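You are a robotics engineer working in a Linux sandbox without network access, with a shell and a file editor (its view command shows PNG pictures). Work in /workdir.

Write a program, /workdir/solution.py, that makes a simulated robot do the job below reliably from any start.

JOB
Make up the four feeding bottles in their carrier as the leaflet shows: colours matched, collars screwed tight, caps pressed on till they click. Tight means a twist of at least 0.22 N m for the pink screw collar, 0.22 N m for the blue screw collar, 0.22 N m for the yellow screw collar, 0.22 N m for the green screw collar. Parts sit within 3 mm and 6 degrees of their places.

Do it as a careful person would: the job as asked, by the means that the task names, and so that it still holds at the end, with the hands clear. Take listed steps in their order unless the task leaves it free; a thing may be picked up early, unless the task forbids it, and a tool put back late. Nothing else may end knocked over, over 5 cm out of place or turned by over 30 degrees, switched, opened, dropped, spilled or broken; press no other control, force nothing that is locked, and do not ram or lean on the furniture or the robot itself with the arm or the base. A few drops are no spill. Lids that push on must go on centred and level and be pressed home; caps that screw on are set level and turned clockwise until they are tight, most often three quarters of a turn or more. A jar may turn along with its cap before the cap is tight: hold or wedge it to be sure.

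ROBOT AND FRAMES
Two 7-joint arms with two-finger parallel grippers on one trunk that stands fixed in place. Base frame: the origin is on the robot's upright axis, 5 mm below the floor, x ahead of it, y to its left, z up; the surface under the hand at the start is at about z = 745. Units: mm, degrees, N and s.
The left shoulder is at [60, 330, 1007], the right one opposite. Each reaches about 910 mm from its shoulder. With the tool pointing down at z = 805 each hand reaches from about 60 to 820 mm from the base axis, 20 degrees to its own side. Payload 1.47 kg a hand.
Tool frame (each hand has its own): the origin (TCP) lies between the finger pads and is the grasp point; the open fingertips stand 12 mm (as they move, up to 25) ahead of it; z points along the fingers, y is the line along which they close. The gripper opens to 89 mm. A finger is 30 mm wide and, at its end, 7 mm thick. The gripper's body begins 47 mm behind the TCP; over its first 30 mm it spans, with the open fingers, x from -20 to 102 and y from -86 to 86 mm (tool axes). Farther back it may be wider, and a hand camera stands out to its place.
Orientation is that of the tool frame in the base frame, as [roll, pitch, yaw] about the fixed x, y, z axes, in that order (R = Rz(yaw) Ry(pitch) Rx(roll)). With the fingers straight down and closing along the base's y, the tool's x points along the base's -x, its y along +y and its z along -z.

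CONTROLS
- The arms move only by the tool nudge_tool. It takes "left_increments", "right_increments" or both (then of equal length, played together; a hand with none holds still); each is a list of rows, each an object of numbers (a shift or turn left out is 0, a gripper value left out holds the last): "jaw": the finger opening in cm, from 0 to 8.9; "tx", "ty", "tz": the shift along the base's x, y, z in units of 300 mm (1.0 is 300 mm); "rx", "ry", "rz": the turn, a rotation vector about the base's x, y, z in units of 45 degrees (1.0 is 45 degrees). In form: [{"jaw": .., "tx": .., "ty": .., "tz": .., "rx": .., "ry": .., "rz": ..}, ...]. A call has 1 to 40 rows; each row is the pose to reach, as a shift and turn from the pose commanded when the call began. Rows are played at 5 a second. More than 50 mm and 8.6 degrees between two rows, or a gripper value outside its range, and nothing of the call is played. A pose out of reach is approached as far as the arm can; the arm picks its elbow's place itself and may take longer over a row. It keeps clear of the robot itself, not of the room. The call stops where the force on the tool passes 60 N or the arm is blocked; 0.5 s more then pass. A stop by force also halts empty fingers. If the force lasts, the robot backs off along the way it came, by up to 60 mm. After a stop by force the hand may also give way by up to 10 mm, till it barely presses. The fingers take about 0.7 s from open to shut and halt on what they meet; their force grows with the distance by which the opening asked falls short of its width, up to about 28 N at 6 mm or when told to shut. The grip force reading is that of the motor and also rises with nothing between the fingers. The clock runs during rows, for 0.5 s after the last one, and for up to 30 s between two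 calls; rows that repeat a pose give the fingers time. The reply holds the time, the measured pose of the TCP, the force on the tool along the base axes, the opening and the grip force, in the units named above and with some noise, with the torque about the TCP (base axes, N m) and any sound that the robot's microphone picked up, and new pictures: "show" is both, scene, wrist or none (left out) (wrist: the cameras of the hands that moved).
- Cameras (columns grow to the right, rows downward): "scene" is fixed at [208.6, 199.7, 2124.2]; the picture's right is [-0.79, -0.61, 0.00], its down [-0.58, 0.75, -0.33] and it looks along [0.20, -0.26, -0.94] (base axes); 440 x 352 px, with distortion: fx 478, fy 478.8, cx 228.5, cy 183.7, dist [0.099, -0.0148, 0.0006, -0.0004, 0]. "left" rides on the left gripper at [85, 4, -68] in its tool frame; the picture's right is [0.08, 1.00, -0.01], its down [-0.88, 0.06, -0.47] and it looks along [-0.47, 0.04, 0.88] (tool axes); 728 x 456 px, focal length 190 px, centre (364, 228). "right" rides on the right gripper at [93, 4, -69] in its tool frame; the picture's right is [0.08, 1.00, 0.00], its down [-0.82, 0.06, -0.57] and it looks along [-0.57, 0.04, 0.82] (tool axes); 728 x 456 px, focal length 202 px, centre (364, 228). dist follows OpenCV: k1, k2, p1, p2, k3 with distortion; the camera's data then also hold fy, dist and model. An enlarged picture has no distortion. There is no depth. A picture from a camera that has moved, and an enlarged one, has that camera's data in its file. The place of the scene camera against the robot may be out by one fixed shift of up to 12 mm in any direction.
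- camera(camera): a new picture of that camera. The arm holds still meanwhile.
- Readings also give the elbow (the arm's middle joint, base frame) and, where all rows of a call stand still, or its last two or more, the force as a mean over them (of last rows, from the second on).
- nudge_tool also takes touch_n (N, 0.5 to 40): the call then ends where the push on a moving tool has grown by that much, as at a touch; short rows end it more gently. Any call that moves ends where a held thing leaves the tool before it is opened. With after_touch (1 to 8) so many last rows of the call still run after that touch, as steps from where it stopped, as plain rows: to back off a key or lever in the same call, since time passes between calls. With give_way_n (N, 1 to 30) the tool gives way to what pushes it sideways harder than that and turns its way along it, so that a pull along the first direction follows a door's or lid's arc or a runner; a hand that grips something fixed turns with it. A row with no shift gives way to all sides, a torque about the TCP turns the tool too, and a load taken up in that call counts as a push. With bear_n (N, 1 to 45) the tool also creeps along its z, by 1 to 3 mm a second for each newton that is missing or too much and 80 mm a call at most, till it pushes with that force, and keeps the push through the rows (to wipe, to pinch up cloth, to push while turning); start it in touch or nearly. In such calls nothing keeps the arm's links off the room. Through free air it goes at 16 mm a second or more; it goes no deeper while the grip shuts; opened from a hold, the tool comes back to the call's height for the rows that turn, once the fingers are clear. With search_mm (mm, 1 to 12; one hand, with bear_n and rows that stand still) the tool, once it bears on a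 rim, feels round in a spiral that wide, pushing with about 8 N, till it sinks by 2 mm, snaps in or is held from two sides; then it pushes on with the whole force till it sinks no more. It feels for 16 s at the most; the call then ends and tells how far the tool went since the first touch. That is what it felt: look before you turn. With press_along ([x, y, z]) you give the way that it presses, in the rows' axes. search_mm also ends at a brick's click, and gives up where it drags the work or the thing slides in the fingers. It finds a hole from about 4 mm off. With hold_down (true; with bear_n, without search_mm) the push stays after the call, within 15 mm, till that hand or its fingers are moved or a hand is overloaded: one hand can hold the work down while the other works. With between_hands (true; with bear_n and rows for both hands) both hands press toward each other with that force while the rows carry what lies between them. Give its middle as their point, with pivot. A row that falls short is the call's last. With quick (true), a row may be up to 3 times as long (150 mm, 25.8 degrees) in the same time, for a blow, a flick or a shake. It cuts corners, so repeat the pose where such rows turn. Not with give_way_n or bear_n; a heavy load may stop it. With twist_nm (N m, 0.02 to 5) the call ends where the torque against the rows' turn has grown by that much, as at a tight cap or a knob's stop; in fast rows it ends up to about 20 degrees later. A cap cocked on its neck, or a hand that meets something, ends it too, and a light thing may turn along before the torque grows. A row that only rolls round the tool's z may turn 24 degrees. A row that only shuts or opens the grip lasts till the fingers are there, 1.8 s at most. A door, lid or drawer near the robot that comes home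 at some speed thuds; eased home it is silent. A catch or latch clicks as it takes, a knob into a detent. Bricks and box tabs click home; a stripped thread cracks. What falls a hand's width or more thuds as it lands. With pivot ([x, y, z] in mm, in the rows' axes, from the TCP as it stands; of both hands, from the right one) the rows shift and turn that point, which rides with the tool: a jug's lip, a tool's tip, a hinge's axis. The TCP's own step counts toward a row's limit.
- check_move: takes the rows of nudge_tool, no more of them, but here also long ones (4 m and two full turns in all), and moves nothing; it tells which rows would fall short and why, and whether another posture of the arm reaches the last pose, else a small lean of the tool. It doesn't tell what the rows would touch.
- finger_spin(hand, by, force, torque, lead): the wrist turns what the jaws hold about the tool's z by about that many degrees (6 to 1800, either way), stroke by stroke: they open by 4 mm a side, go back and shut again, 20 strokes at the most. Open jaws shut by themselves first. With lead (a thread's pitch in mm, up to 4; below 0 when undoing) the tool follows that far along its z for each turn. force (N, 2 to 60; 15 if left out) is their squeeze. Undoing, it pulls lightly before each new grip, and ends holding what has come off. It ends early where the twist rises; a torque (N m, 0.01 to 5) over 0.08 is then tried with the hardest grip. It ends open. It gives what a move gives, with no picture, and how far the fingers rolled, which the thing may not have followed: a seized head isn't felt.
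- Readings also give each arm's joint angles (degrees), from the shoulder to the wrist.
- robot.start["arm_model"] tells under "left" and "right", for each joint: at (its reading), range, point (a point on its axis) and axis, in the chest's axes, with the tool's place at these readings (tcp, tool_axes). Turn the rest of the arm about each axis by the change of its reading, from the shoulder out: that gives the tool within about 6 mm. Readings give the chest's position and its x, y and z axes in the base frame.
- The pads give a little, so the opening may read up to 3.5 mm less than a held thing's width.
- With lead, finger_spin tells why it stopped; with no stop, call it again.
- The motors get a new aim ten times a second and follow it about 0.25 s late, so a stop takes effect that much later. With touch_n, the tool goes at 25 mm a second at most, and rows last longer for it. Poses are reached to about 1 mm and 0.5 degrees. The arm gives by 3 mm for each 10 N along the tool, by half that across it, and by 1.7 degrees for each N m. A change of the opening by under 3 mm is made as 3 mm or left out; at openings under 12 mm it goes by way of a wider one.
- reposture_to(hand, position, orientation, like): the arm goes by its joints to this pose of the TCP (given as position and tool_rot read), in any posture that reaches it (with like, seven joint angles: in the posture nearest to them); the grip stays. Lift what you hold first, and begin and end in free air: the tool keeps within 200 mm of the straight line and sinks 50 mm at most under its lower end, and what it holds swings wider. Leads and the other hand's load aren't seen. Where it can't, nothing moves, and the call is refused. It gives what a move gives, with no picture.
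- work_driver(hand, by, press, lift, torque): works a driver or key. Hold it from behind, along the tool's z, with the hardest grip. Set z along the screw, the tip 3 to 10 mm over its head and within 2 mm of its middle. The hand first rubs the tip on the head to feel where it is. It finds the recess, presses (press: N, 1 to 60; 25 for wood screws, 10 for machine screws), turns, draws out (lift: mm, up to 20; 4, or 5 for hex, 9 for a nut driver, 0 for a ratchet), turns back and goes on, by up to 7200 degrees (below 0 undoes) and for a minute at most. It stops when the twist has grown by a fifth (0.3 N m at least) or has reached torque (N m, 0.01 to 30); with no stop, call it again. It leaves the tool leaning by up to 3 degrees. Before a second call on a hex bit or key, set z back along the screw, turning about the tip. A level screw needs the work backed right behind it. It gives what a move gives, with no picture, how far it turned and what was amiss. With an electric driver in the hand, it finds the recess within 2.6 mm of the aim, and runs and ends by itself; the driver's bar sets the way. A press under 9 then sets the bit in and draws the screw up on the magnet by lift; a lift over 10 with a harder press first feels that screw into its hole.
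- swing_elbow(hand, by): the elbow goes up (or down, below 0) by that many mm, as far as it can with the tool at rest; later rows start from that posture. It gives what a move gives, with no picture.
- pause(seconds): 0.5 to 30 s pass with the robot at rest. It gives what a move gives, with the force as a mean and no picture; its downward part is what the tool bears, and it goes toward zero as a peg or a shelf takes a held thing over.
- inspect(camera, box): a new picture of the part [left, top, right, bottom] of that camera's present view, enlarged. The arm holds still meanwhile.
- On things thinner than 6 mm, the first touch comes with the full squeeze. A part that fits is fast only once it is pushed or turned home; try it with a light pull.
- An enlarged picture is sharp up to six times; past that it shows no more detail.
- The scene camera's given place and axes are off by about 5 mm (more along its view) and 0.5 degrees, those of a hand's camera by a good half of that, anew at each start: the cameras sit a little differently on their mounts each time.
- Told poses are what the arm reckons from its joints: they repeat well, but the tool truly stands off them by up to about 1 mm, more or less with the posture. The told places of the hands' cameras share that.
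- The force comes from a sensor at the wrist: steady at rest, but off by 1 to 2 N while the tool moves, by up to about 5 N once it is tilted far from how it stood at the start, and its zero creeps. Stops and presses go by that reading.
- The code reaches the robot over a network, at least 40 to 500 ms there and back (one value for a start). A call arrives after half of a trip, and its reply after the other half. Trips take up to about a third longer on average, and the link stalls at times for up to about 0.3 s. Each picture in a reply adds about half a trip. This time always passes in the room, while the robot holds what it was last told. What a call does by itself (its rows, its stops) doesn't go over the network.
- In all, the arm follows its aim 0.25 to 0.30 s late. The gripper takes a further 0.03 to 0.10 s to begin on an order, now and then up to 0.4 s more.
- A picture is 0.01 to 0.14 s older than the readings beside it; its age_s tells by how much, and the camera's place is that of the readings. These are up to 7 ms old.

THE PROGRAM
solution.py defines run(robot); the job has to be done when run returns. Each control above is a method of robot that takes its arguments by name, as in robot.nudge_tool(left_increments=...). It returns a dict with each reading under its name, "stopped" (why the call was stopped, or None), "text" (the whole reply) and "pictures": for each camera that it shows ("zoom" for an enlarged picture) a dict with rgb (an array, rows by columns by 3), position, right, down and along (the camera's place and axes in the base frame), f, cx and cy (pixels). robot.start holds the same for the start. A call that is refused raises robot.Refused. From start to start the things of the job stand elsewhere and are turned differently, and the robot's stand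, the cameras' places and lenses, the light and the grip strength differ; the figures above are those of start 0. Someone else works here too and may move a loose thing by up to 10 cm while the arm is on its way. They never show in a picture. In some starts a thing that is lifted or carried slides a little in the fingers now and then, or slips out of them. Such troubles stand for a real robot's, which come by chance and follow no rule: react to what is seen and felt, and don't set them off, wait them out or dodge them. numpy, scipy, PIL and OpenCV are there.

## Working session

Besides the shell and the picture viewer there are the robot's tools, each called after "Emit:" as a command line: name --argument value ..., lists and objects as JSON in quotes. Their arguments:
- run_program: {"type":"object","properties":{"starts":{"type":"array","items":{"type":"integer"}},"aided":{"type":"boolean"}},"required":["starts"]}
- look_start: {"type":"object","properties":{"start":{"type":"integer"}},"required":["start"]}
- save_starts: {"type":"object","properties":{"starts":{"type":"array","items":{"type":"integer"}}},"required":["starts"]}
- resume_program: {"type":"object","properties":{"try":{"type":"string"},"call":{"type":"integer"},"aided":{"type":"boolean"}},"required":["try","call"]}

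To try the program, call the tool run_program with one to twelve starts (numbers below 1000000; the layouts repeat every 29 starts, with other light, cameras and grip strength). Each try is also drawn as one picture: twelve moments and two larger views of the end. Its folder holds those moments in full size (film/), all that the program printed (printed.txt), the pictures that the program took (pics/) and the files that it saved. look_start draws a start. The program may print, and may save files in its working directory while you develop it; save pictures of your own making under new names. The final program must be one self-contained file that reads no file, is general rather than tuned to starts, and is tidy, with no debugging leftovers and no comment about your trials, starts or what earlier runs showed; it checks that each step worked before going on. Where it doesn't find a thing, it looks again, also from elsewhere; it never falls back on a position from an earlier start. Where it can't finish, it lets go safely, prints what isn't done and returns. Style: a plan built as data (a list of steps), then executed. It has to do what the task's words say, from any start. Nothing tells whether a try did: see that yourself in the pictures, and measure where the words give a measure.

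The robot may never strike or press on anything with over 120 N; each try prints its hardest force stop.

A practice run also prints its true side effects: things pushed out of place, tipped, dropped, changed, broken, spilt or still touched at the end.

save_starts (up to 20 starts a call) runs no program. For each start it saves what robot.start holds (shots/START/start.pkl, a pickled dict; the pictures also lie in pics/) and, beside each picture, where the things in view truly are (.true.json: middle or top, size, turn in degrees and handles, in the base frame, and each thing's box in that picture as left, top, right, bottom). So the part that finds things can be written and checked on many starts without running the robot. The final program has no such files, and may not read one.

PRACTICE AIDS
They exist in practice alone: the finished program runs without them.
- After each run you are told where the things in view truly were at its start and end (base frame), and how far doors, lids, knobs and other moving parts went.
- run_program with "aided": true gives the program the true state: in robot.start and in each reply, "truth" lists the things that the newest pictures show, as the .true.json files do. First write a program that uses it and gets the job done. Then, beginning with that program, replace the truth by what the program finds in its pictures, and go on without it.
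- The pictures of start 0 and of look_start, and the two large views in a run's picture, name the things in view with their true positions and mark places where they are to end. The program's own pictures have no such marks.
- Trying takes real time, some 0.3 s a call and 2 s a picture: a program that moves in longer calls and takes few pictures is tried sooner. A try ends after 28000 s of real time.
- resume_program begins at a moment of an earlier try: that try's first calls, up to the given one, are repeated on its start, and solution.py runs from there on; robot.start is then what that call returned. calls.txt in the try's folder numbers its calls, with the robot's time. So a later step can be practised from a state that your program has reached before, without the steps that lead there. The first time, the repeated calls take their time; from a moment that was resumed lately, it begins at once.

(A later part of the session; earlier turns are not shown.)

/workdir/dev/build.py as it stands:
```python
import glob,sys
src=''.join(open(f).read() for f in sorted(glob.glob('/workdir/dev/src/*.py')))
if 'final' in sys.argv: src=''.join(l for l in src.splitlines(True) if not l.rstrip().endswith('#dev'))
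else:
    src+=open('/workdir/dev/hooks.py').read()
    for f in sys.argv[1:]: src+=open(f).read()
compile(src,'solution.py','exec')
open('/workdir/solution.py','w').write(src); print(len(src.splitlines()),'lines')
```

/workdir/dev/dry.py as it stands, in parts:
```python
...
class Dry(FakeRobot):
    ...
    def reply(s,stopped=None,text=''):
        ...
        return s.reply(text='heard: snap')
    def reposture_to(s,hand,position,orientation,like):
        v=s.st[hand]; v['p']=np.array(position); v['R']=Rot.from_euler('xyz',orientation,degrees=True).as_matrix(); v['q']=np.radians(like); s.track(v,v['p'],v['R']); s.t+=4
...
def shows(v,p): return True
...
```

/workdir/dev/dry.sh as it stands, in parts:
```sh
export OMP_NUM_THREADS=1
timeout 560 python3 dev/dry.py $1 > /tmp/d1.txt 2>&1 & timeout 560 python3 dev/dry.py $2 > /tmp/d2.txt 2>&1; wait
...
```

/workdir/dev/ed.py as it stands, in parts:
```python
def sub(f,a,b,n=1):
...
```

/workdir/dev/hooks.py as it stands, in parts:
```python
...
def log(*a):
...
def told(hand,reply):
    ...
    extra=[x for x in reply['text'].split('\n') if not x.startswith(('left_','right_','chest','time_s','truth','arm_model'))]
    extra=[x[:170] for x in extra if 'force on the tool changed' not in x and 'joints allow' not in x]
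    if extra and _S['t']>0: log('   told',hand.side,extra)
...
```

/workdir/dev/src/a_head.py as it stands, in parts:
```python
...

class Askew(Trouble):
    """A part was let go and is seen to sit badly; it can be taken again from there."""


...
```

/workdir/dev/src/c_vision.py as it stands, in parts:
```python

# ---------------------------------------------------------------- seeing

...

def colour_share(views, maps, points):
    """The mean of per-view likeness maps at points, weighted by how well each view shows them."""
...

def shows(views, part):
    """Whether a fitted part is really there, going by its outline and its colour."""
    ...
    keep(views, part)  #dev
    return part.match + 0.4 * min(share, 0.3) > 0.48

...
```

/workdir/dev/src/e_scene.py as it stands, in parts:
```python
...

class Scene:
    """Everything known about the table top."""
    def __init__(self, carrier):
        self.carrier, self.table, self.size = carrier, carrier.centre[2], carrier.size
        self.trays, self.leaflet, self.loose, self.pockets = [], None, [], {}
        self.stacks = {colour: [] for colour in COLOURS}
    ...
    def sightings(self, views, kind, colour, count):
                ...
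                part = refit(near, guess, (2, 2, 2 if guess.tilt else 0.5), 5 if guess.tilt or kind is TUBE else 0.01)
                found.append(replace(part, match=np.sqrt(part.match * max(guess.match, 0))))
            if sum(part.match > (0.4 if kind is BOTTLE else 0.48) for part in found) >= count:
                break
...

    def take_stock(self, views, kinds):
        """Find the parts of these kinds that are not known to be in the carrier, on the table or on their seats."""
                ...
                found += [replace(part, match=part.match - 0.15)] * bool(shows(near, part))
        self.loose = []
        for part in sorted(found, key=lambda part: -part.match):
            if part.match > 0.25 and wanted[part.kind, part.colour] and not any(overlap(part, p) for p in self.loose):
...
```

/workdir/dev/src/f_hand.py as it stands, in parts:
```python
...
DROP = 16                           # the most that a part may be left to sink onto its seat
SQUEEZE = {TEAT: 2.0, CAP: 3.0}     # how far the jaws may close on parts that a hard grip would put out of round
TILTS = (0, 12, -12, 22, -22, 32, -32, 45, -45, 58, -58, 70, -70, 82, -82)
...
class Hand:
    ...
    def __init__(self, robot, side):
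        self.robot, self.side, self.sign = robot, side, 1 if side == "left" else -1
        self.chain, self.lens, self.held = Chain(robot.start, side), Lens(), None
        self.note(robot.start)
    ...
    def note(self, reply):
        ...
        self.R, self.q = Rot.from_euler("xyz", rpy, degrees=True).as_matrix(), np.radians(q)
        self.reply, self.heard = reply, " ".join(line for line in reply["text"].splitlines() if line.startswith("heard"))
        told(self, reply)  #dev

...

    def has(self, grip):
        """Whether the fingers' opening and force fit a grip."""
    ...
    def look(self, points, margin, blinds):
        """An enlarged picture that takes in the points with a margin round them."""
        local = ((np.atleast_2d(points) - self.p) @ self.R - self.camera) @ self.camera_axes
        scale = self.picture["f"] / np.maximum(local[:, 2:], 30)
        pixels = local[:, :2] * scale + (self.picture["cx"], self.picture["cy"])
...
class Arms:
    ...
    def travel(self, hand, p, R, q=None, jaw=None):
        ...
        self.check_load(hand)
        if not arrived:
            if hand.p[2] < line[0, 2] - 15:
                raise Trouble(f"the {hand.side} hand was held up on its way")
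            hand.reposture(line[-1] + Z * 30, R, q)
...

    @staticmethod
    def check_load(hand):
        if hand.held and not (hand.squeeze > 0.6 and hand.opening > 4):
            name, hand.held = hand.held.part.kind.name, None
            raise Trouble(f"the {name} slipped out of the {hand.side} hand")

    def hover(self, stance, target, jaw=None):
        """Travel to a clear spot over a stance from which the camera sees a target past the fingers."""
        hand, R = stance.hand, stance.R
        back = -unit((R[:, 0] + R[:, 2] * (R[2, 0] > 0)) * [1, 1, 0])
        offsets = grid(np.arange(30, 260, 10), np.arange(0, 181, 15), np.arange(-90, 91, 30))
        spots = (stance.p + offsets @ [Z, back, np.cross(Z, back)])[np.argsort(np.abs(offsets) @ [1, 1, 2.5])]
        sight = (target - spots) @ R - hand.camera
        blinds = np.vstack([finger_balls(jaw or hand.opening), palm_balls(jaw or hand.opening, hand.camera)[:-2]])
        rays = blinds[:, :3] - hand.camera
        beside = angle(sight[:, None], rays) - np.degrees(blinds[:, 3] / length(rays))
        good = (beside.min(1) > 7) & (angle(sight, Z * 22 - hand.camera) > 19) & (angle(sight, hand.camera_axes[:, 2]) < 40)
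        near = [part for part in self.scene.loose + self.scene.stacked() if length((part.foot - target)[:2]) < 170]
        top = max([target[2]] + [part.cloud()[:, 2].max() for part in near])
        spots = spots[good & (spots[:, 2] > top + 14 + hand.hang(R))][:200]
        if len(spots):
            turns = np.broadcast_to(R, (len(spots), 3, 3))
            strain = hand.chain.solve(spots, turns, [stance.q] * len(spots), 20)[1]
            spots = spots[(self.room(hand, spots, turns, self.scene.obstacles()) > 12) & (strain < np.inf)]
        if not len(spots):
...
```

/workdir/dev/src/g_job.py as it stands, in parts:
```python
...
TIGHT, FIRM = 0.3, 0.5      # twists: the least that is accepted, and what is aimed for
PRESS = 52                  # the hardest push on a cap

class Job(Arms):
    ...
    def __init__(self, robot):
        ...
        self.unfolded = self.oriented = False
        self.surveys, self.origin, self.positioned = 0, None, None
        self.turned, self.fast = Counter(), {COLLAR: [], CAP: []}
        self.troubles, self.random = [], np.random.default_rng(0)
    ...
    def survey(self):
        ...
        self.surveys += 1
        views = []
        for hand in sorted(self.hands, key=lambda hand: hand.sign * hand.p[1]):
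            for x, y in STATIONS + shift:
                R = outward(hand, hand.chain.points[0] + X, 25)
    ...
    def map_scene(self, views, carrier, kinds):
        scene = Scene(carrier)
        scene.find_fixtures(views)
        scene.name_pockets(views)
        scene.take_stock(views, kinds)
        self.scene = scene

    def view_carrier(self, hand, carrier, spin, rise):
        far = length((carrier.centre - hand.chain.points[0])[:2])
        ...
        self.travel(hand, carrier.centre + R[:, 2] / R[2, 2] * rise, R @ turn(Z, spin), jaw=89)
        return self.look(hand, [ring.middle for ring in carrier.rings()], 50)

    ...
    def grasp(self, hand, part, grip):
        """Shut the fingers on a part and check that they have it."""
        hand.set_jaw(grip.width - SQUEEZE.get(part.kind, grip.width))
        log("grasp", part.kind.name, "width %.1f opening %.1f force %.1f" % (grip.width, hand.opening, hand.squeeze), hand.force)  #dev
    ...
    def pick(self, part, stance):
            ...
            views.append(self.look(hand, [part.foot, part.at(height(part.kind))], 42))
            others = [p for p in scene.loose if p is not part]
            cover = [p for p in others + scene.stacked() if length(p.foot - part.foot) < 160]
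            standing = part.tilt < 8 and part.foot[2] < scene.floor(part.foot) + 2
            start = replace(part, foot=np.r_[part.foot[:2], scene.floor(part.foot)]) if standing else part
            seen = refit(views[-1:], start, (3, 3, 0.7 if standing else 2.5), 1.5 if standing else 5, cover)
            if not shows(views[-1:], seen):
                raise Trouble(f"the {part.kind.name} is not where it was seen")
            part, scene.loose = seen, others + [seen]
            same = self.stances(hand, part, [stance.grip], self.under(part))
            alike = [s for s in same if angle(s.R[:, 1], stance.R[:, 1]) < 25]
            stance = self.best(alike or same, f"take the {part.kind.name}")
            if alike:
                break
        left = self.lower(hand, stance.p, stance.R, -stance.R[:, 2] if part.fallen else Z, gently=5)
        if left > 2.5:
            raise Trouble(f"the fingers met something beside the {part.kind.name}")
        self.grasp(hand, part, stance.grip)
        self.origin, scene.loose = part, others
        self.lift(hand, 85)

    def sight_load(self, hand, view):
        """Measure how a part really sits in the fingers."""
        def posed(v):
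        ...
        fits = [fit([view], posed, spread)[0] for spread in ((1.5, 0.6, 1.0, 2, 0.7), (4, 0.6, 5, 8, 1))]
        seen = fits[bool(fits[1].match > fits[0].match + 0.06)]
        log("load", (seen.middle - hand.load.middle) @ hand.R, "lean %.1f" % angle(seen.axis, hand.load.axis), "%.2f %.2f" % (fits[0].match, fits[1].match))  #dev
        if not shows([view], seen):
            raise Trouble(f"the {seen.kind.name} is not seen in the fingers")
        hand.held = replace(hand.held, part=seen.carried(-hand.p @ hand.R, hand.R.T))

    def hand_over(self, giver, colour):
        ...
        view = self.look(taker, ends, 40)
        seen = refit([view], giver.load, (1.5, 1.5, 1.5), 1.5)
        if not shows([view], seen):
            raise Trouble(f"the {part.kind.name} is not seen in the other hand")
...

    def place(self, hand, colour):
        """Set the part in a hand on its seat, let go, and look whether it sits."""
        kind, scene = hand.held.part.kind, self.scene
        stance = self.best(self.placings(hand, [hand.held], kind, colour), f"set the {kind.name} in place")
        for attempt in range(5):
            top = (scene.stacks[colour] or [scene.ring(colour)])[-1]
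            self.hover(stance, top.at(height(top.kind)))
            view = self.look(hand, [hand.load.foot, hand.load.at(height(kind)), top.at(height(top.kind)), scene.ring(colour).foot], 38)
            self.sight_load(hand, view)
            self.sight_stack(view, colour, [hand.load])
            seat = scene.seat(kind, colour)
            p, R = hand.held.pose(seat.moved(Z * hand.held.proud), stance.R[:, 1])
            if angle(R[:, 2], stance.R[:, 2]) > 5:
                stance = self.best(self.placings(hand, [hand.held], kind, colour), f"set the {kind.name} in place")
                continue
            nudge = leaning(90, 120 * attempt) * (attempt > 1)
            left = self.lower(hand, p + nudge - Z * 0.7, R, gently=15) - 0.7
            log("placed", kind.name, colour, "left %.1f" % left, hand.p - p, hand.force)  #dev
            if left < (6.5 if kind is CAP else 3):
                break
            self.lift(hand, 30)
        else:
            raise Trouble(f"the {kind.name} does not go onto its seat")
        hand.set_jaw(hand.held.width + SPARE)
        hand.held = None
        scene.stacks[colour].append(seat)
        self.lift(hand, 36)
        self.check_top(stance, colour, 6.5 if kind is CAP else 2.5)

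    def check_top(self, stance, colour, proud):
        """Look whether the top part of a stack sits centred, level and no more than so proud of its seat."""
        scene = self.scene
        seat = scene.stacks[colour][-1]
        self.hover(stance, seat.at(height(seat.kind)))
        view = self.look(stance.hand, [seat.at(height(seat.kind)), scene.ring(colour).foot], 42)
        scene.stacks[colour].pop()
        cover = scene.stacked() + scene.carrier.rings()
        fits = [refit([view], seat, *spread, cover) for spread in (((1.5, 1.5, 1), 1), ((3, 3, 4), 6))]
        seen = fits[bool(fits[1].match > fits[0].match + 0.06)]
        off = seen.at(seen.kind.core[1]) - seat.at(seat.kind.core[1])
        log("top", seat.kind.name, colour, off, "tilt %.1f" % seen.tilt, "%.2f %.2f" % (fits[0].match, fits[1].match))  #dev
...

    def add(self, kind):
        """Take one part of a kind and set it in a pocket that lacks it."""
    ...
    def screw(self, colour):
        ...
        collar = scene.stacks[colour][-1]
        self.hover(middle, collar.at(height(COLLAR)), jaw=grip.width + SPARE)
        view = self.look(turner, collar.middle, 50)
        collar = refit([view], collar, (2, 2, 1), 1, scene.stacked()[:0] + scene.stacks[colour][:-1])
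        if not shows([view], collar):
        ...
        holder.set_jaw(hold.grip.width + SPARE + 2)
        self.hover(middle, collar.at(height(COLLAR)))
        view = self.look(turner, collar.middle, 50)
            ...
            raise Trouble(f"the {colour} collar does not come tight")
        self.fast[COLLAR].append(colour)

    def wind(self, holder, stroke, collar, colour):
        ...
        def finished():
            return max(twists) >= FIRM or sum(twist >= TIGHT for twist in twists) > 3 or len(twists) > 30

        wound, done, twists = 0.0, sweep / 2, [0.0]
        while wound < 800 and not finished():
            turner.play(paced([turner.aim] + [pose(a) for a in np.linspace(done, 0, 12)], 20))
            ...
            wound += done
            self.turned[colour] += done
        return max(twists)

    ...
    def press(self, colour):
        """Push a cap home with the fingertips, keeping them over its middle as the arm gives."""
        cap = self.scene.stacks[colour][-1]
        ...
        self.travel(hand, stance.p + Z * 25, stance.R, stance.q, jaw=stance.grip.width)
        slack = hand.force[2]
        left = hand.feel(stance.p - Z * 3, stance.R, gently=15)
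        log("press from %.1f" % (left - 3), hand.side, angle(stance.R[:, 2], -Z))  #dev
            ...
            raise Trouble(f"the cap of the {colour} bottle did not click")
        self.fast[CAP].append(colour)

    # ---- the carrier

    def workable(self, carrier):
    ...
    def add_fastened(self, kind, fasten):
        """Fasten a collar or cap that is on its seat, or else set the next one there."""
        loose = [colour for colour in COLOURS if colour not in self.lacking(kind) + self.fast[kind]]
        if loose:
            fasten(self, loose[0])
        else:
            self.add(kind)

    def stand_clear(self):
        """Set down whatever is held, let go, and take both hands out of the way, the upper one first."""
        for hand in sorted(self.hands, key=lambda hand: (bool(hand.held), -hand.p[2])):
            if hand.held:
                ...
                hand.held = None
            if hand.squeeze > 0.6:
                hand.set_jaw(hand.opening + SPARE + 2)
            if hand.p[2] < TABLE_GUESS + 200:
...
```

```bash
cd /workdir && cat > /tmp/e.py <<'E'
exec(open('dev/ed.py').read())
# --- vision
sub('c','''def colour_share(views''','''def plainer(near, far):
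    """Of two fits the one that assumes less, unless the other is clearly better."""
    return far if far.match > near.match + 0.06 else near


def colour_share(views''')
sub('c','def shows(views, part):','def shows(views, part, least=0.6):')
sub('c','return part.match + 0.4 * min(share, 0.3) > 0.48','return part.match + 0.8 * min(share, 0.28) + 0.18 * bool(part.kind.clear) > least')
# --- scene
sub('e','''class Scene:''','''def sits(part, seat):
    """Whether a part is near enough to its seat; screwing or pressing takes a collar or cap the last way."""
    off = part.at(part.kind.core[1]) - seat.at(part.kind.core[1])
    proud, tilt = (9, 12) if part.kind in (COLLAR, CAP) else (3, 5)
    return length(off[:2]) < 4.5 and off[2] < proud and part.tilt < tilt


class Scene:''')
sub('e','self.trays, self.leaflet, self.loose, self.pockets = [], None, [], {}','self.trays, self.leaflet, self.pockets = [], None, {}\n        self.loose, self.doubted = [], []')
between('e','    def take_stock','        self.loose = []\n        for part in sorted','''    def perched(self, views):
        """Add to the stacks what is seen to sit on them, and return what is seen to sit on them badly."""
        found = []
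        for colour, stack in self.stacks.items():
            if 0 < len(stack) < len(SEATS):
                seat = self.seat(list(SEATS)[len(stack)], colour)
                near = sorted(views, key=lambda view: -view.trust(seat.middle))[:2]
                part = plainer(*(refit(near, seat, *spread, self.stacked()) for spread in (((2, 2, 1), 1), ((4, 4, 5), 8))))
                if shows(near, part, 0.7):
                    if sits(part, seat):
                        stack.append(seat)
                    else:
                        found.append(part)
        return found

    def take_stock(self, views, kinds):
        """Find the parts of these kinds that are not known to be in place."""
        found = self.perched(views)
        wanted = Counter((kind, own_colour(kind, colour)) for kind in kinds for colour, stack in self.stacks.items()
                         if kind not in [part.kind for part in stack])
        found += [part for (kind, colour), count in wanted.items() for part in self.sightings(views, kind, colour, count)]
''')
sub('e','''                found.append(replace(part, match=np.sqrt(part.match * max(guess.match, 0))))
''','''                doubts = sum(p.kind is kind and overlap(p, part) and angle(p.axis, part.axis) < 25 for p in self.doubted)
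                if not any(overlap(part, other) for other in self.stacked()):
                    found.append(replace(part, match=np.sqrt(part.match * max(guess.match, 0)) - 0.1 * doubts))
''')
# --- hand
sub('f','SQUEEZE = {TEAT: 2.0, CAP: 3.0}','SQUEEZE = {TEAT: 4.5, CAP: 3.5}')
sub('f','''self.chain, self.lens, self.held = Chain(robot.start, side), Lens(), None''','''self.chain, self.lens, self.held, self.clicks = Chain(robot.start, side), Lens(), None, 0''')
sub('f','''        self.reply, self.heard = reply, " ".join(line for line in reply["text"].splitlines() if line.startswith("heard"))
''','''        self.reply = reply
        self.clicks += any(line.startswith("heard") and ("snap" in line or "click" in line) for line in reply["text"].splitlines())
''')
between('f','    def has(self, grip)','    def reposture','''    def shut_on(self, grip):
        self.set_jaw(grip.width - SQUEEZE.get(grip.part.kind, grip.width))

    def has(self, grip):
        """Whether the fingers' opening and force fit a grip."""
        return abs(self.opening - grip.width + SQUEEZE.get(grip.part.kind, 0) / 2) < 4.5 and self.squeeze > 3

    def obstructed(self):
        """Whether the last move ended against something."""
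        return length(self.force) > 9 or any(word in self.reply["text"] for word in ("something outside", "backed off"))

''')
sub('f','''        """An enlarged picture that takes in the points with a margin round them."""
        local = ((np.atleast_2d(points) - self.p) @ self.R - self.camera) @ self.camera_axes
''','''        """An enlarged picture that takes in the points with a margin round them; blinds are balls in the way."""
        local = ((np.atleast_2d(points) - self.p) @ self.R - self.camera) @ self.camera_axes
        blinds = blinds[length(blinds[:, :3] - self.p - self.R @ self.camera) - blinds[:, 3] < length(local).mean() + 10]
''')
sub('f','''        if not arrived:
            if hand.p[2] < line[0, 2] - 15:
''','''        if not arrived:
            if hand.obstructed() or hand.p[2] < line[0, 2] - 15:
''')
between('f','    @staticmethod\n    def check_load','        sight = (target - spots)','''    @staticmethod
    def check_load(hand):
        """Where the grip has gone slack, shut the fingers to learn whether the part is still in them."""
        if hand.held and (hand.squeeze < 3 or hand.opening < 3.5):
            hand.set_jaw(0)
            if hand.opening < 3.5:
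                name, hand.held = hand.held.part.kind.name, None
                raise Trouble(f"the {name} slipped out of the {hand.side} hand")
            hand.shut_on(hand.held)

    def hover(self, stance, target, jaw=None, slant=0, elsewhere=False):
        """Travel to a clear spot near a stance from which the camera sees a target past the fingers.

        Where there is a choice, it also sees what the target stands on, at some slant from the vertical.
        """
        hand, R = stance.hand, stance.R
        back = -unit((R[:, 0] + R[:, 2] * (R[2, 0] > 0)) * [1, 1, 0])
        offsets = grid(np.arange(30, 260, 10), np.arange(-60, 181, 15), np.arange(-90, 91, 30))
        spots = stance.p + offsets @ [Z, back, np.cross(Z, back)]
        eyes, base = spots + R @ hand.camera, np.minimum(target, [np.inf, np.inf, self.scene.table + 45])
        flaws = [angle(base - eyes, R @ hand.camera_axes[:, 2]) - 42, slant - angle(eyes - target, Z),
                 (60 - length(spots - hand.p)) * elsewhere]
        spots = spots[np.argsort(np.abs(offsets) @ [1, 1, 2.5] + 8 * np.maximum(flaws, 0).sum(0))]
''')
# --- job
sub('g','self.turned, self.fast = Counter(), {COLLAR: [], CAP: []}','self.fast, self.tries = {COLLAR: [], CAP: []}, Counter()')
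sub('g','''        scene.find_fixtures(views)
        scene.take_stock(views, SEATS)
''','''        scene.find_fixtures(views)
        hand = min(self.hands, key=lambda hand: length(hand.p - scene.carrier.centre))
        scene.take_stock(views + [self.view_carrier(hand, scene.carrier, spin, 235, 110) for spin in (-70, 70)], SEATS)
''')
sub('g','def view_carrier(self, hand, carrier, spin, rise):','def view_carrier(self, hand, carrier, spin, rise, margin=50):')
sub('g','[ring.middle for ring in carrier.rings()], 50)','[ring.middle for ring in carrier.rings()], margin)')
sub('g','hand.set_jaw(grip.width - SQUEEZE.get(part.kind, grip.width))','hand.shut_on(grip)')
between('g','        views = []\n        for _ in range(3):\n            self.hover(stance, part.at','        left = self.lower(hand, stance.p','''        others = [p for p in scene.loose if p is not part]
        cover = [p for p in others + scene.stacked() if length(p.foot - part.foot) < 160]
        for _ in range(3):
            self.hover(stance, part.at(part.kind.core[1]), jaw=stance.grip.width + SPARE)
            view = self.look(hand, [part.foot, part.at(height(part.kind))], 42)
            seen = plainer(*(refit([view], part, *spread, cover) for spread in (((3, 3, 2.5), 5), ((6, 6, 5), 12))))
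            if part.tilt < 8 and part.foot[2] < scene.floor(part.foot) + 2:
                standing = replace(part, foot=np.r_[part.foot[:2], scene.floor(part.foot)])
                seen = plainer(refit([view], standing, (3, 3, 0.7), 1.5, cover), seen)
            if not shows([view], seen):
                scene.doubted.append(part)
                raise Trouble(f"the {part.kind.name} is not where it was seen")
            part, scene.loose = seen, others + [seen]
            same = self.stances(hand, part, [stance.grip], self.under(part))
            if not same:
                raise Rethink(f"the {part.kind.name} needs another grip")
            alike = [s for s in same if angle(s.R[:, 1], stance.R[:, 1]) < 25]
            stance = self.best(alike or same, f"take the {part.kind.name}")
            if alike:
                break
''')
sub('g','''        seen = fits[bool(fits[1].match > fits[0].match + 0.06)]
        log("load"''','''        seen = plainer(*fits)
        log("load"''')
sub('g','"""Measure how a part really sits in the fingers."""','"""Measure how a part really sits in the fingers; tells whether it is seen there."""')
sub('g','''        if not shows([view], seen):
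            raise Trouble(f"the {seen.kind.name} is not seen in the fingers")
        hand.held = replace(hand.held, part=seen.carried(-hand.p @ hand.R, hand.R.T))
''','''        if shown := shows([view], seen):
            hand.held = replace(hand.held, part=seen.carried(-hand.p @ hand.R, hand.R.T))
        return shown
''')
sub('g','''        seen = refit([view], giver.load, (1.5, 1.5, 1.5), 1.5)
''','''        seen = plainer(*(refit([view], giver.load, [shift] * 3, lean) for shift, lean in ((1.5, 1.5), (5, 8))))
''')
between('g','    def place(self','    def add(self','''    def place(self, hand, colour):
        """Set the part in a hand on its seat, let go, and look whether it sits."""
        kind, scene, clicks = hand.held.part.kind, self.scene, hand.clicks
        for _ in range(4):
            stance = self.best(self.placings(hand, [hand.held], kind, colour), f"set the {kind.name} in place")
            top = (scene.stacks[colour] or [scene.ring(colour)])[-1]
            self.hover(stance, top.at(height(top.kind)))
            view = self.look(hand, [hand.load.foot, hand.load.at(height(kind)), top.at(height(top.kind)), scene.ring(colour).foot], 38)
            if not self.sight_load(hand, view):
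                raise Trouble(f"the {kind.name} is not seen in the fingers")
            self.sight_stack(view, colour, [hand.load])
            seat = scene.seat(kind, colour)
            p, R = hand.held.pose(seat.moved(Z * hand.held.proud), stance.R[:, 1])
            if angle(R[:, 2], stance.R[:, 2]) < 5:
                if self.settle(hand, p, R):
                    break
                self.lift(hand, 30)
        else:
            raise Trouble(f"the {kind.name} does not go onto its seat")
        hand.set_jaw(hand.held.width + SPARE)
        hand.held = None
        scene.stacks[colour].append(seat)
        self.lift(hand, 36)
        self.check_top(stance, colour)
        if kind is CAP and hand.clicks > clicks:
            self.fast[CAP].append(colour)

    def settle(self, hand, p, R):
        """Feel a held part down onto its seat, and where it catches just short of that, a little to each side.

        Tells whether it may be let go. A collar that has reached its thread would lift the bottle, so it stays.
        """
        kind = hand.held.part.kind
        seated, caught = (4, 8.5) if kind in (COLLAR, CAP) else (3, 3)
        left = self.lower(hand, p - Z * 0.7, R, gently=15) - 0.7
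        log("placed", kind.name, "left %.1f" % left, hand.p - p, hand.force)  #dev
        for shift in np.vstack([0 * X, circle(1, 1.6) * 0.9, circle(1, 1.1) * 1.9]):
            if not seated < left < 14:
                break
            depth, touch = (5, 8) if kind is COLLAR and left < caught else (0.7, 4)
            hand.go(p + shift + Z * (left + 2.5), R)
            left = hand.feel(p + shift - Z * depth, R, gently=20, touch=touch) - depth
            log("   again", shift, "left %.1f" % left)  #dev
            self.check_load(hand)
        return left < caught

    def check_top(self, stance, colour):
        """Look whether the top part of a stack sits as it should; if it does not seem to, look from elsewhere too."""
        scene, views = self.scene, []
        seat = scene.stacks[colour][-1]
        cover = [part for part in scene.stacked() + scene.carrier.rings() if part is not seat]
        for elsewhere in (False, True):
            self.hover(stance, seat.at(height(seat.kind)), slant=22, elsewhere=elsewhere)
            views.append(self.look(stance.hand, [seat.at(height(seat.kind)), scene.ring(colour).foot], 42))
            seen = plainer(*(refit(views, seat, *spread, cover) for spread in (((1.5, 1.5, 1), 1), ((4, 4, 5), 8))))
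            log("top", seat.kind.name, colour, seen.middle - seat.middle, "tilt %.1f" % seen.tilt)  #dev
            shown = shows(views, seen)
            if shown and sits(seen, seat):
                return seen
        scene.stacks[colour].pop()
        if not shown:
            raise Trouble(f"the {seat.kind.name} is not in its place in the {colour} pocket")
        scene.loose.append(seen)
        raise Rethink(f"the {seat.kind.name} in the {colour} pocket sits askew")

    def put_back(self, hand):
        """Set the part in a hand down on a free spot of a tray, upright if the grip allows."""
        scene, kind = self.scene, hand.held.part.kind
        spots = grid(np.arange(*CHART[0], 15), np.arange(*CHART[1], 15), [0])
        spots = spots[scene.on_tray(spots, -40)]
        spots[:, 2] = scene.floor(spots)
        room = np.minimum(scene.obstacles().query(spots + Z * 25)[0], 60)
        costs = length(spots - hand.chain.points[0] - X * 450) / 20 - room + [10 * self.whim() for _ in spots]
        for spot, tilt, heading in product(spots[np.argsort(costs)[:6]], (0, *kind.tilts)[kind is TUBE:], (180, 90, 270, 0)):
            axis = leaning(tilt, heading)
            foot = spot + (Z * rest_height(kind, tilt) - axis * [1, 1, 0] * height(kind) / 2) * scene.size
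            for stance in self.stances(hand, replace(hand.load, foot=foot, axis=axis), [hand.held])[:1]:
                self.park(self.other(hand))
                self.travel(hand, stance.p + Z * 130, stance.R, stance.q)
                hand.feel(stance.p - Z * 3, stance.R)
                return

''')
sub('g','self.origin, scene.loose = part, others','scene.loose = others')
sub('g','self.surveys, self.origin, self.positioned = 0, None, None','self.surveys, self.positioned = 0, None')
sub('g','collar = refit([view], collar, (2, 2, 1), 1, scene.stacked()[:0] + scene.stacks[colour][:-1])',
 'collar = plainer(*(refit([view], collar, *spread, scene.stacks[colour][:-1]) for spread in (((2, 2, 1), 1), ((3, 3, 4), 6))))')
sub('g','self.hover(middle, collar.at(height(COLLAR)), jaw=grip.width + SPARE)','self.hover(middle, collar.at(height(COLLAR)), jaw=grip.width + SPARE, slant=15)')
between('g','        self.hover(middle, collar.at(height(COLLAR)))','        self.fast[COLLAR].append','''        proud = self.check_top(middle, colour).foot[2] - scene.stacks[colour][-1].foot[2]
        log("screwed", colour, "twist %.2f" % twist)  #dev
        self.park(turner)
        self.lift(holder, 125)
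        if twist < TIGHT or proud > 3.5:
            raise Trouble(f"the {colour} collar does not screw down tight")
''')
sub('g','sum(twist >= TIGHT for twist in twists) > 3 or len(twists) > 30','sum(np.greater(twists, TIGHT)) > 12 or sum(np.greater(twists, 0.1)) > 50')
sub('g','wound < 800','wound < 1100')
sub('g','''            self.turned[colour] += done
''','')
sub('g','PRESS = 52                  # the hardest push on a cap','PRESS = 50                  # the hardest push on a cap')
between('g','        slack = hand.force[2]\n','        self.fast[CAP].append(colour)\n\n    # ---- the carrier','''        slack, clicks = hand.force[2], hand.clicks
        left = hand.feel(stance.p - Z * 5, stance.R, gently=15) - 5
        log("press from %.1f" % left, hand.side, angle(stance.R[:, 2], -Z))  #dev
        if not -3.5 < left < 11:
            raise Trouble(f"the cap of the {colour} bottle is not felt where it should be")
        self.bear_down(hand, stance, slack, clicks)
        hand.play(paced([hand.aim, (stance.p + Z * 5, stance.R)], 8), loaded=True)
        self.lift(hand, 25)
        self.check_top(stance, colour)
        if hand.clicks == clicks:
            raise Rethink(f"the cap of the {colour} bottle did not click")
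''')
sub('g','"""Push a cap home with the fingertips, keeping them over its middle as the arm gives."""','"""Push a cap home with the fingertips."""')
sub('g','''    # ---- the carrier
''','''    @staticmethod
    def bear_down(hand, stance, slack, clicks):
        """Push down till a click. The first steps show how the arm gives, and the full push makes up for that."""
        touched, drift = np.r_[stance.p[:2], hand.p[2]], np.zeros(3)
        for _ in range(10):
            off = (touched - hand.p) * [1, 1, 0]
            drift += 0.3 * off
            hand.play([(hand.aim[0] + 0.7 * off + drift - Z * 3.5, stance.R @ hand.R.T @ hand.aim[1])], loaded=True)
            push = hand.force[2] - slack
            log("   push", hand.p - stance.p, hand.force)  #dev
            if hand.clicks > clicks or hand.p[2] < stance.p[2] - 8:
                return
            if push > 18:
                touched[2], more = hand.p[2], 1.2 * PRESS / push
                spin = Rot.from_rotvec(more * Rot.from_matrix(hand.aim[1] @ hand.R.T).as_rotvec()).as_matrix()
                hand.go(touched + more * (hand.aim[0] - hand.p), spin @ stance.R, pace=2.5, loaded=True, touch_n=float(PRESS - push))
                log("   pushed", hand.p - stance.p, hand.reply["stopped"])  #dev
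                return

    # ---- the carrier
''')
between('g','        loose = [colour for colour in COLOURS if colour not in self.lacking','    def stand_clear','''        loose = [colour for colour in COLOURS if colour not in self.lacking(kind) + self.fast[kind]]
        colour = min(loose, key=lambda colour: self.tries[kind, colour], default=None)
        if colour and (self.tries[kind, colour] < 2 or not self.lacking(kind)):
            self.tries[kind, colour] += 1
            fasten(self, colour)
        else:
            self.add(kind)

''')
sub('g','            if hand.squeeze > 0.6:\n','            if hand.squeeze > 1.5:\n')
sub('g','Askew','Rethink',0)
between('a','class Askew','# ------','''class Rethink(Trouble):
    """A step did not work out, but how things stand is known: it can be planned anew without a survey."""


''')
sub('dev/hooks.py',"'joints allow' not in x]","'joints allow' not in x and 'stops so far' not in x and 'torque grew' not in x]")
E
python3 /tmp/e.py && python3 dev/build.py && cat dev/dry.py && grep -h told runs/01[345]*/log.txt | sed 's/.*told [a-z]* //; s/row [0-9]*/row N/; s/left\|right/S/g; s/.stops so far: [0-9]*.,\? \?//' | sort | uniq -c | sort -rn | head -20
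```

```text
1848 lines
# kinematic dry run: no vision, no contact
exec(open('/workdir/dev/load.py').read())
import traceback
class Dry(FakeRobot):
    def __init__(s,k):
        super().__init__(k); s.t=0; s.calls=0; s.pics=0; s.st={}
    def setup(s,job):
        s.job=job
        for h in job.hands:
            p,R,q=job.home(h); s.st[h.side]=dict(p=p,R=R,q=q,jaw=89.,f=0.,h=h); 
        for h in job.hands: h.note(s.reply()); h.aim=h.p,h.R
    def reply(s,stopped=None,text=''):
        r=dict(stopped=stopped,text=text,time_s=s.t)
        for k,v in s.st.items():
            r.update({k+'_position':v['p'],k+'_tool_rot':Rot.from_matrix(v['R']).as_euler('xyz',degrees=True),k+'_joint angles':np.degrees(v['q']),k+'_force':[0,0,0],k+'_torque':[0,0,0],k+'_opening':v['jaw'],k+'_grip_force':v['f']})
        return r
    def track(s,v,p,R):
        c=v['h'].chain; q=v['q'][None].copy(); m=s.start['arm_model'][v['h'].side]; lo,hi=np.radians(m['range']).T
        for i in range(12):
            at,tool,pts,axes=c.forward(q)
            e=np.r_[(p-at[0])/300,Rot.from_matrix(R@tool[0].T).as_rotvec()]
            if length(e)<1e-3: break
            J=np.concatenate([np.cross(axes,at[:,None]-pts)/300,axes],2)[0]
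            ea=(Chain.EASY-q[0])*np.array([0,0,.3,0,.03,.03,.02])*(i<2); q[0]=np.clip(q[0]+ea+J@np.linalg.solve(J.T@J+1e-3*np.eye(6),e-J.T@ea),lo,hi)
        v['q']=q[0]; return length(e)<0.01
    def nudge_tool(s,left_increments=None,right_increments=None,**kw):
        side='left' if left_increments else 'right'; rows=left_increments or right_increments; v=s.st[side]; p0,R0=v['p'],v['R']; s.calls+=1
        assert len(rows)<=40
        for r in rows:
            p=p0+300*np.array([r['tx'],r['ty'],r['tz']]); R=Rot.from_rotvec(45*np.array([r['rx'],r['ry'],r['rz']]),degrees=True).as_matrix()@R0
            d=length(p-v['p']); a=np.degrees(Rot.from_matrix(R@v['R'].T).magnitude()); assert d<50 and a<8.6,(d,a)
            s.t+=max(0.2,d/25 if 'touch_n' in kw else 0)
            if not s.track(v,p,R):
                log('!!! unreachable',side,p,R[:,2],np.degrees(v['q'])); at,tool,_,_=v['h'].chain.forward(v['q'][None]); v['p'],v['R']=at[0],tool[0]; break
            v['p'],v['R']=p,R
            if 'jaw' in r: v['jaw']=r['jaw']*10; v['f']=0
        s.t+=0.8
        return s.reply(text='heard: snap')
    def reposture_to(s,hand,position,orientation,like):
        v=s.st[hand]; v['p']=np.array(position); v['R']=Rot.from_euler('xyz',orientation,degrees=True).as_matrix(); v['q']=np.radians(like); s.track(v,v['p'],v['R']); s.t+=4
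        return s.reply()
def told(h,r): _S['t']=r['time_s']
def mark(job,step,tries): log('STEP',step.title,tries,'cpu %.0f'%time.process_time())
def fit(views,posed,spread,cover=()): return [replace(p,match=0.7) for p in posed(np.zeros(len(spread)))]
def shows(v,p): return True
def _zoom(self,box,blinds): self.robot.pics+=1; self.robot.t+=0.5; return None
Hand.zoom=_zoom
def _has(self,grip):
    v=self.robot.st[self.side]; v['jaw']=grip.width; v['f']=20; self.note(self.robot.reply()); return True
Hand.has=_has
Job.look_again=lambda s:None
Job.wind=lambda s,*a:0.6
_log=log
def log(*a):
    if a[0] in ('choice','STEP','TROUBLE','twist','slide','handover','press from') or str(a[0]).startswith(('!!!','   reposture','   short')): 
        if a[0]!='STEP' or a[2] or V: _log(*a)
FakeRobot=Dry
V='-v' in sys.argv
for k in [int(a) for a in sys.argv[1:] if a.isdigit()]:
    print('=====',k); t0=time.process_time()
    j=job_from(f'dev/scenes/{k}.pkl',k); r=j.hands[0].robot; r.setup(j)
    for h in j.hands: j.touch_plate(h)
    while (st:=next((s for s in PLAN if not s.done(j)),None)) and len(j.troubles)<2: j.attempt(st)
    print('left',len(j.left_to_do()),'sim %.0f calls %d pics %d cpu %.0f'%(r.t,r.calls,r.pics,time.process_time()-t0))
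    188 ['stopped in row N (S hand): the torque grew by the amount asked; the commanded pose is now the measured one']
    156 []
      9 [the hardest at 77 N']
      5 ['stopped in row N (S hand): the held thing S the tool; the commanded pose is now the measured one']
      5 ['stopped in row N (S hand): the arm was blocked (hand on something outside); the commanded pose is now the measured one']
      3 ['heard: snap', ]
      2 [the hardest at 77 N', 'stopped in row N (S hand): the force on the tool passed its limit at 73 N (the readings are from after the stop); the commanded pose is now the measured one']
      2 [the hardest at 77 N', 'stopped in row N (S hand): the force on the tool passed its limit at 62 N (the readings are from after the stop); the commanded pose is now the measured one']
      2 ['heard: thud']
      1 [the hardest at 77 N', 'stopped in row N (S hand): the force on the tool passed its limit at 77 N (the readings are from after the stop); the commanded pose is now the measured one']
      1 [the hardest at 77 N', 'stopped in row N (S hand): the force on the tool passed its limit at 76 N (the readings are from after the stop); the commanded pose is now the measured one']
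      1 [the hardest at 77 N', 'stopped in row N (S hand): the force on the tool passed its limit at 66 N (the readings are from after the stop); the commanded pose is now the measured one']
      1 [the hardest at 76 N']
      1 [the hardest at 76 N', 'stopped in row N (S hand): the force on the tool passed its limit at 76 N (the readings are from after the stop); the commanded pose is now the measured one']
      1 [the hardest at 76 N', 'stopped in row N (S hand): the force on the tool passed its limit at 62 N (the readings are from after the stop); the commanded pose is now the measured one']
      1 [the hardest at 65 N']
      1 [the hardest at 65 N', 'stopped in row N (S hand): the force on the tool passed its limit at 65 N (the readings are from after the stop); the commanded pose is now the measured one']
      1 ['heard: thud, thud, thud, thud']
      1 ['heard: thud, thud']
      1 ['heard: snap', 'stopped in row N (S hand): the arm was blocked; the commanded pose is now the measured one']
```

```bash
cd /workdir && cat > /tmp/e.py <<'E'
exec(open('dev/ed.py').read())
sub('f','"backed off"','"passed its limit"')
between('e','def sits(','class Scene','''def sits(part, seat):
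    """Whether a part is level and down on its seat, or so near it that screwing or pressing does the rest."""
    off = part.at(part.kind.core[1]) - seat.at(part.kind.core[1])
    proud, tilt = {COLLAR: (9, 12), CAP: (5.5, 6)}.get(part.kind, (3, 5))
    return length(off[:2]) < 10 and off[2] < proud and part.tilt < tilt


''')
sub('g','''            if shown and sits(seen, seat):
''','''            if shown and sits(seen, seat):
                if length(shift := (seen.middle - seat.middle) * [1, 1, 0]) > 2:
                    scene.stacks[colour] = [part.moved(shift) for part in scene.stacks[colour]]
''')
sub('dev/dry.py','def shows(v,p)','def shows(v,p,l=0)')
sub('dev/dry.py',"Job.wind=","Job.bear_down=lambda *a:None\nHand.feel=(lambda f:lambda s,p,R,way=Z,gently=10,touch=4:f(s,p,R,way,gently,touch)+(5 if sys._getframe(1).f_code.co_name=='press' else 0))(Hand.feel)\nJob.wind=")
sub('dev/dry.py',"text='heard: snap'","text='heard: snap'*any(f.name=='press' for f in traceback.extract_stack())")
E
python3 /tmp/e.py && python3 dev/build.py && bash dev/dry.sh "8 19 1 23 0" "14 5 17 18 7" | grep -v "twist\|choice\|handover"
```

```text
1850 lines
===== 8
left 0 sim 848 calls 325 pics 74 cpu 63
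===== 19
left 0 sim 823 calls 319 pics 72 cpu 57
===== 1
  31.2 slide Carrier(centre=array([713.65, -65.8 , 741.7 ]), yaw=np.float64(-103.77823133712191), size=np.float64(1.05972248193806), match=0.0) Carrier(centre=array([673.
left 0 sim 863 calls 324 pics 74 cpu 55
===== 23
  30.0 slide Carrier(centre=array([706.84,  92.69, 746.05]), yaw=np.float64(24.49647443515054), size=np.float64(0.9914532836165497), match=0.0) Carrier(centre=array([666.
left 0 sim 832 calls 322 pics 74 cpu 54
===== 0
left 0 sim 834 calls 320 pics 72 cpu 57
===== 14
left 0 sim 870 calls 329 pics 76 cpu 69
===== 5
left 0 sim 852 calls 326 pics 74 cpu 64
===== 17
left 0 sim 859 calls 327 pics 74 cpu 64
===== 18
left 0 sim 829 calls 324 pics 72 cpu 60
===== 7
left 0 sim 812 calls 316 pics 72 cpu 59
```

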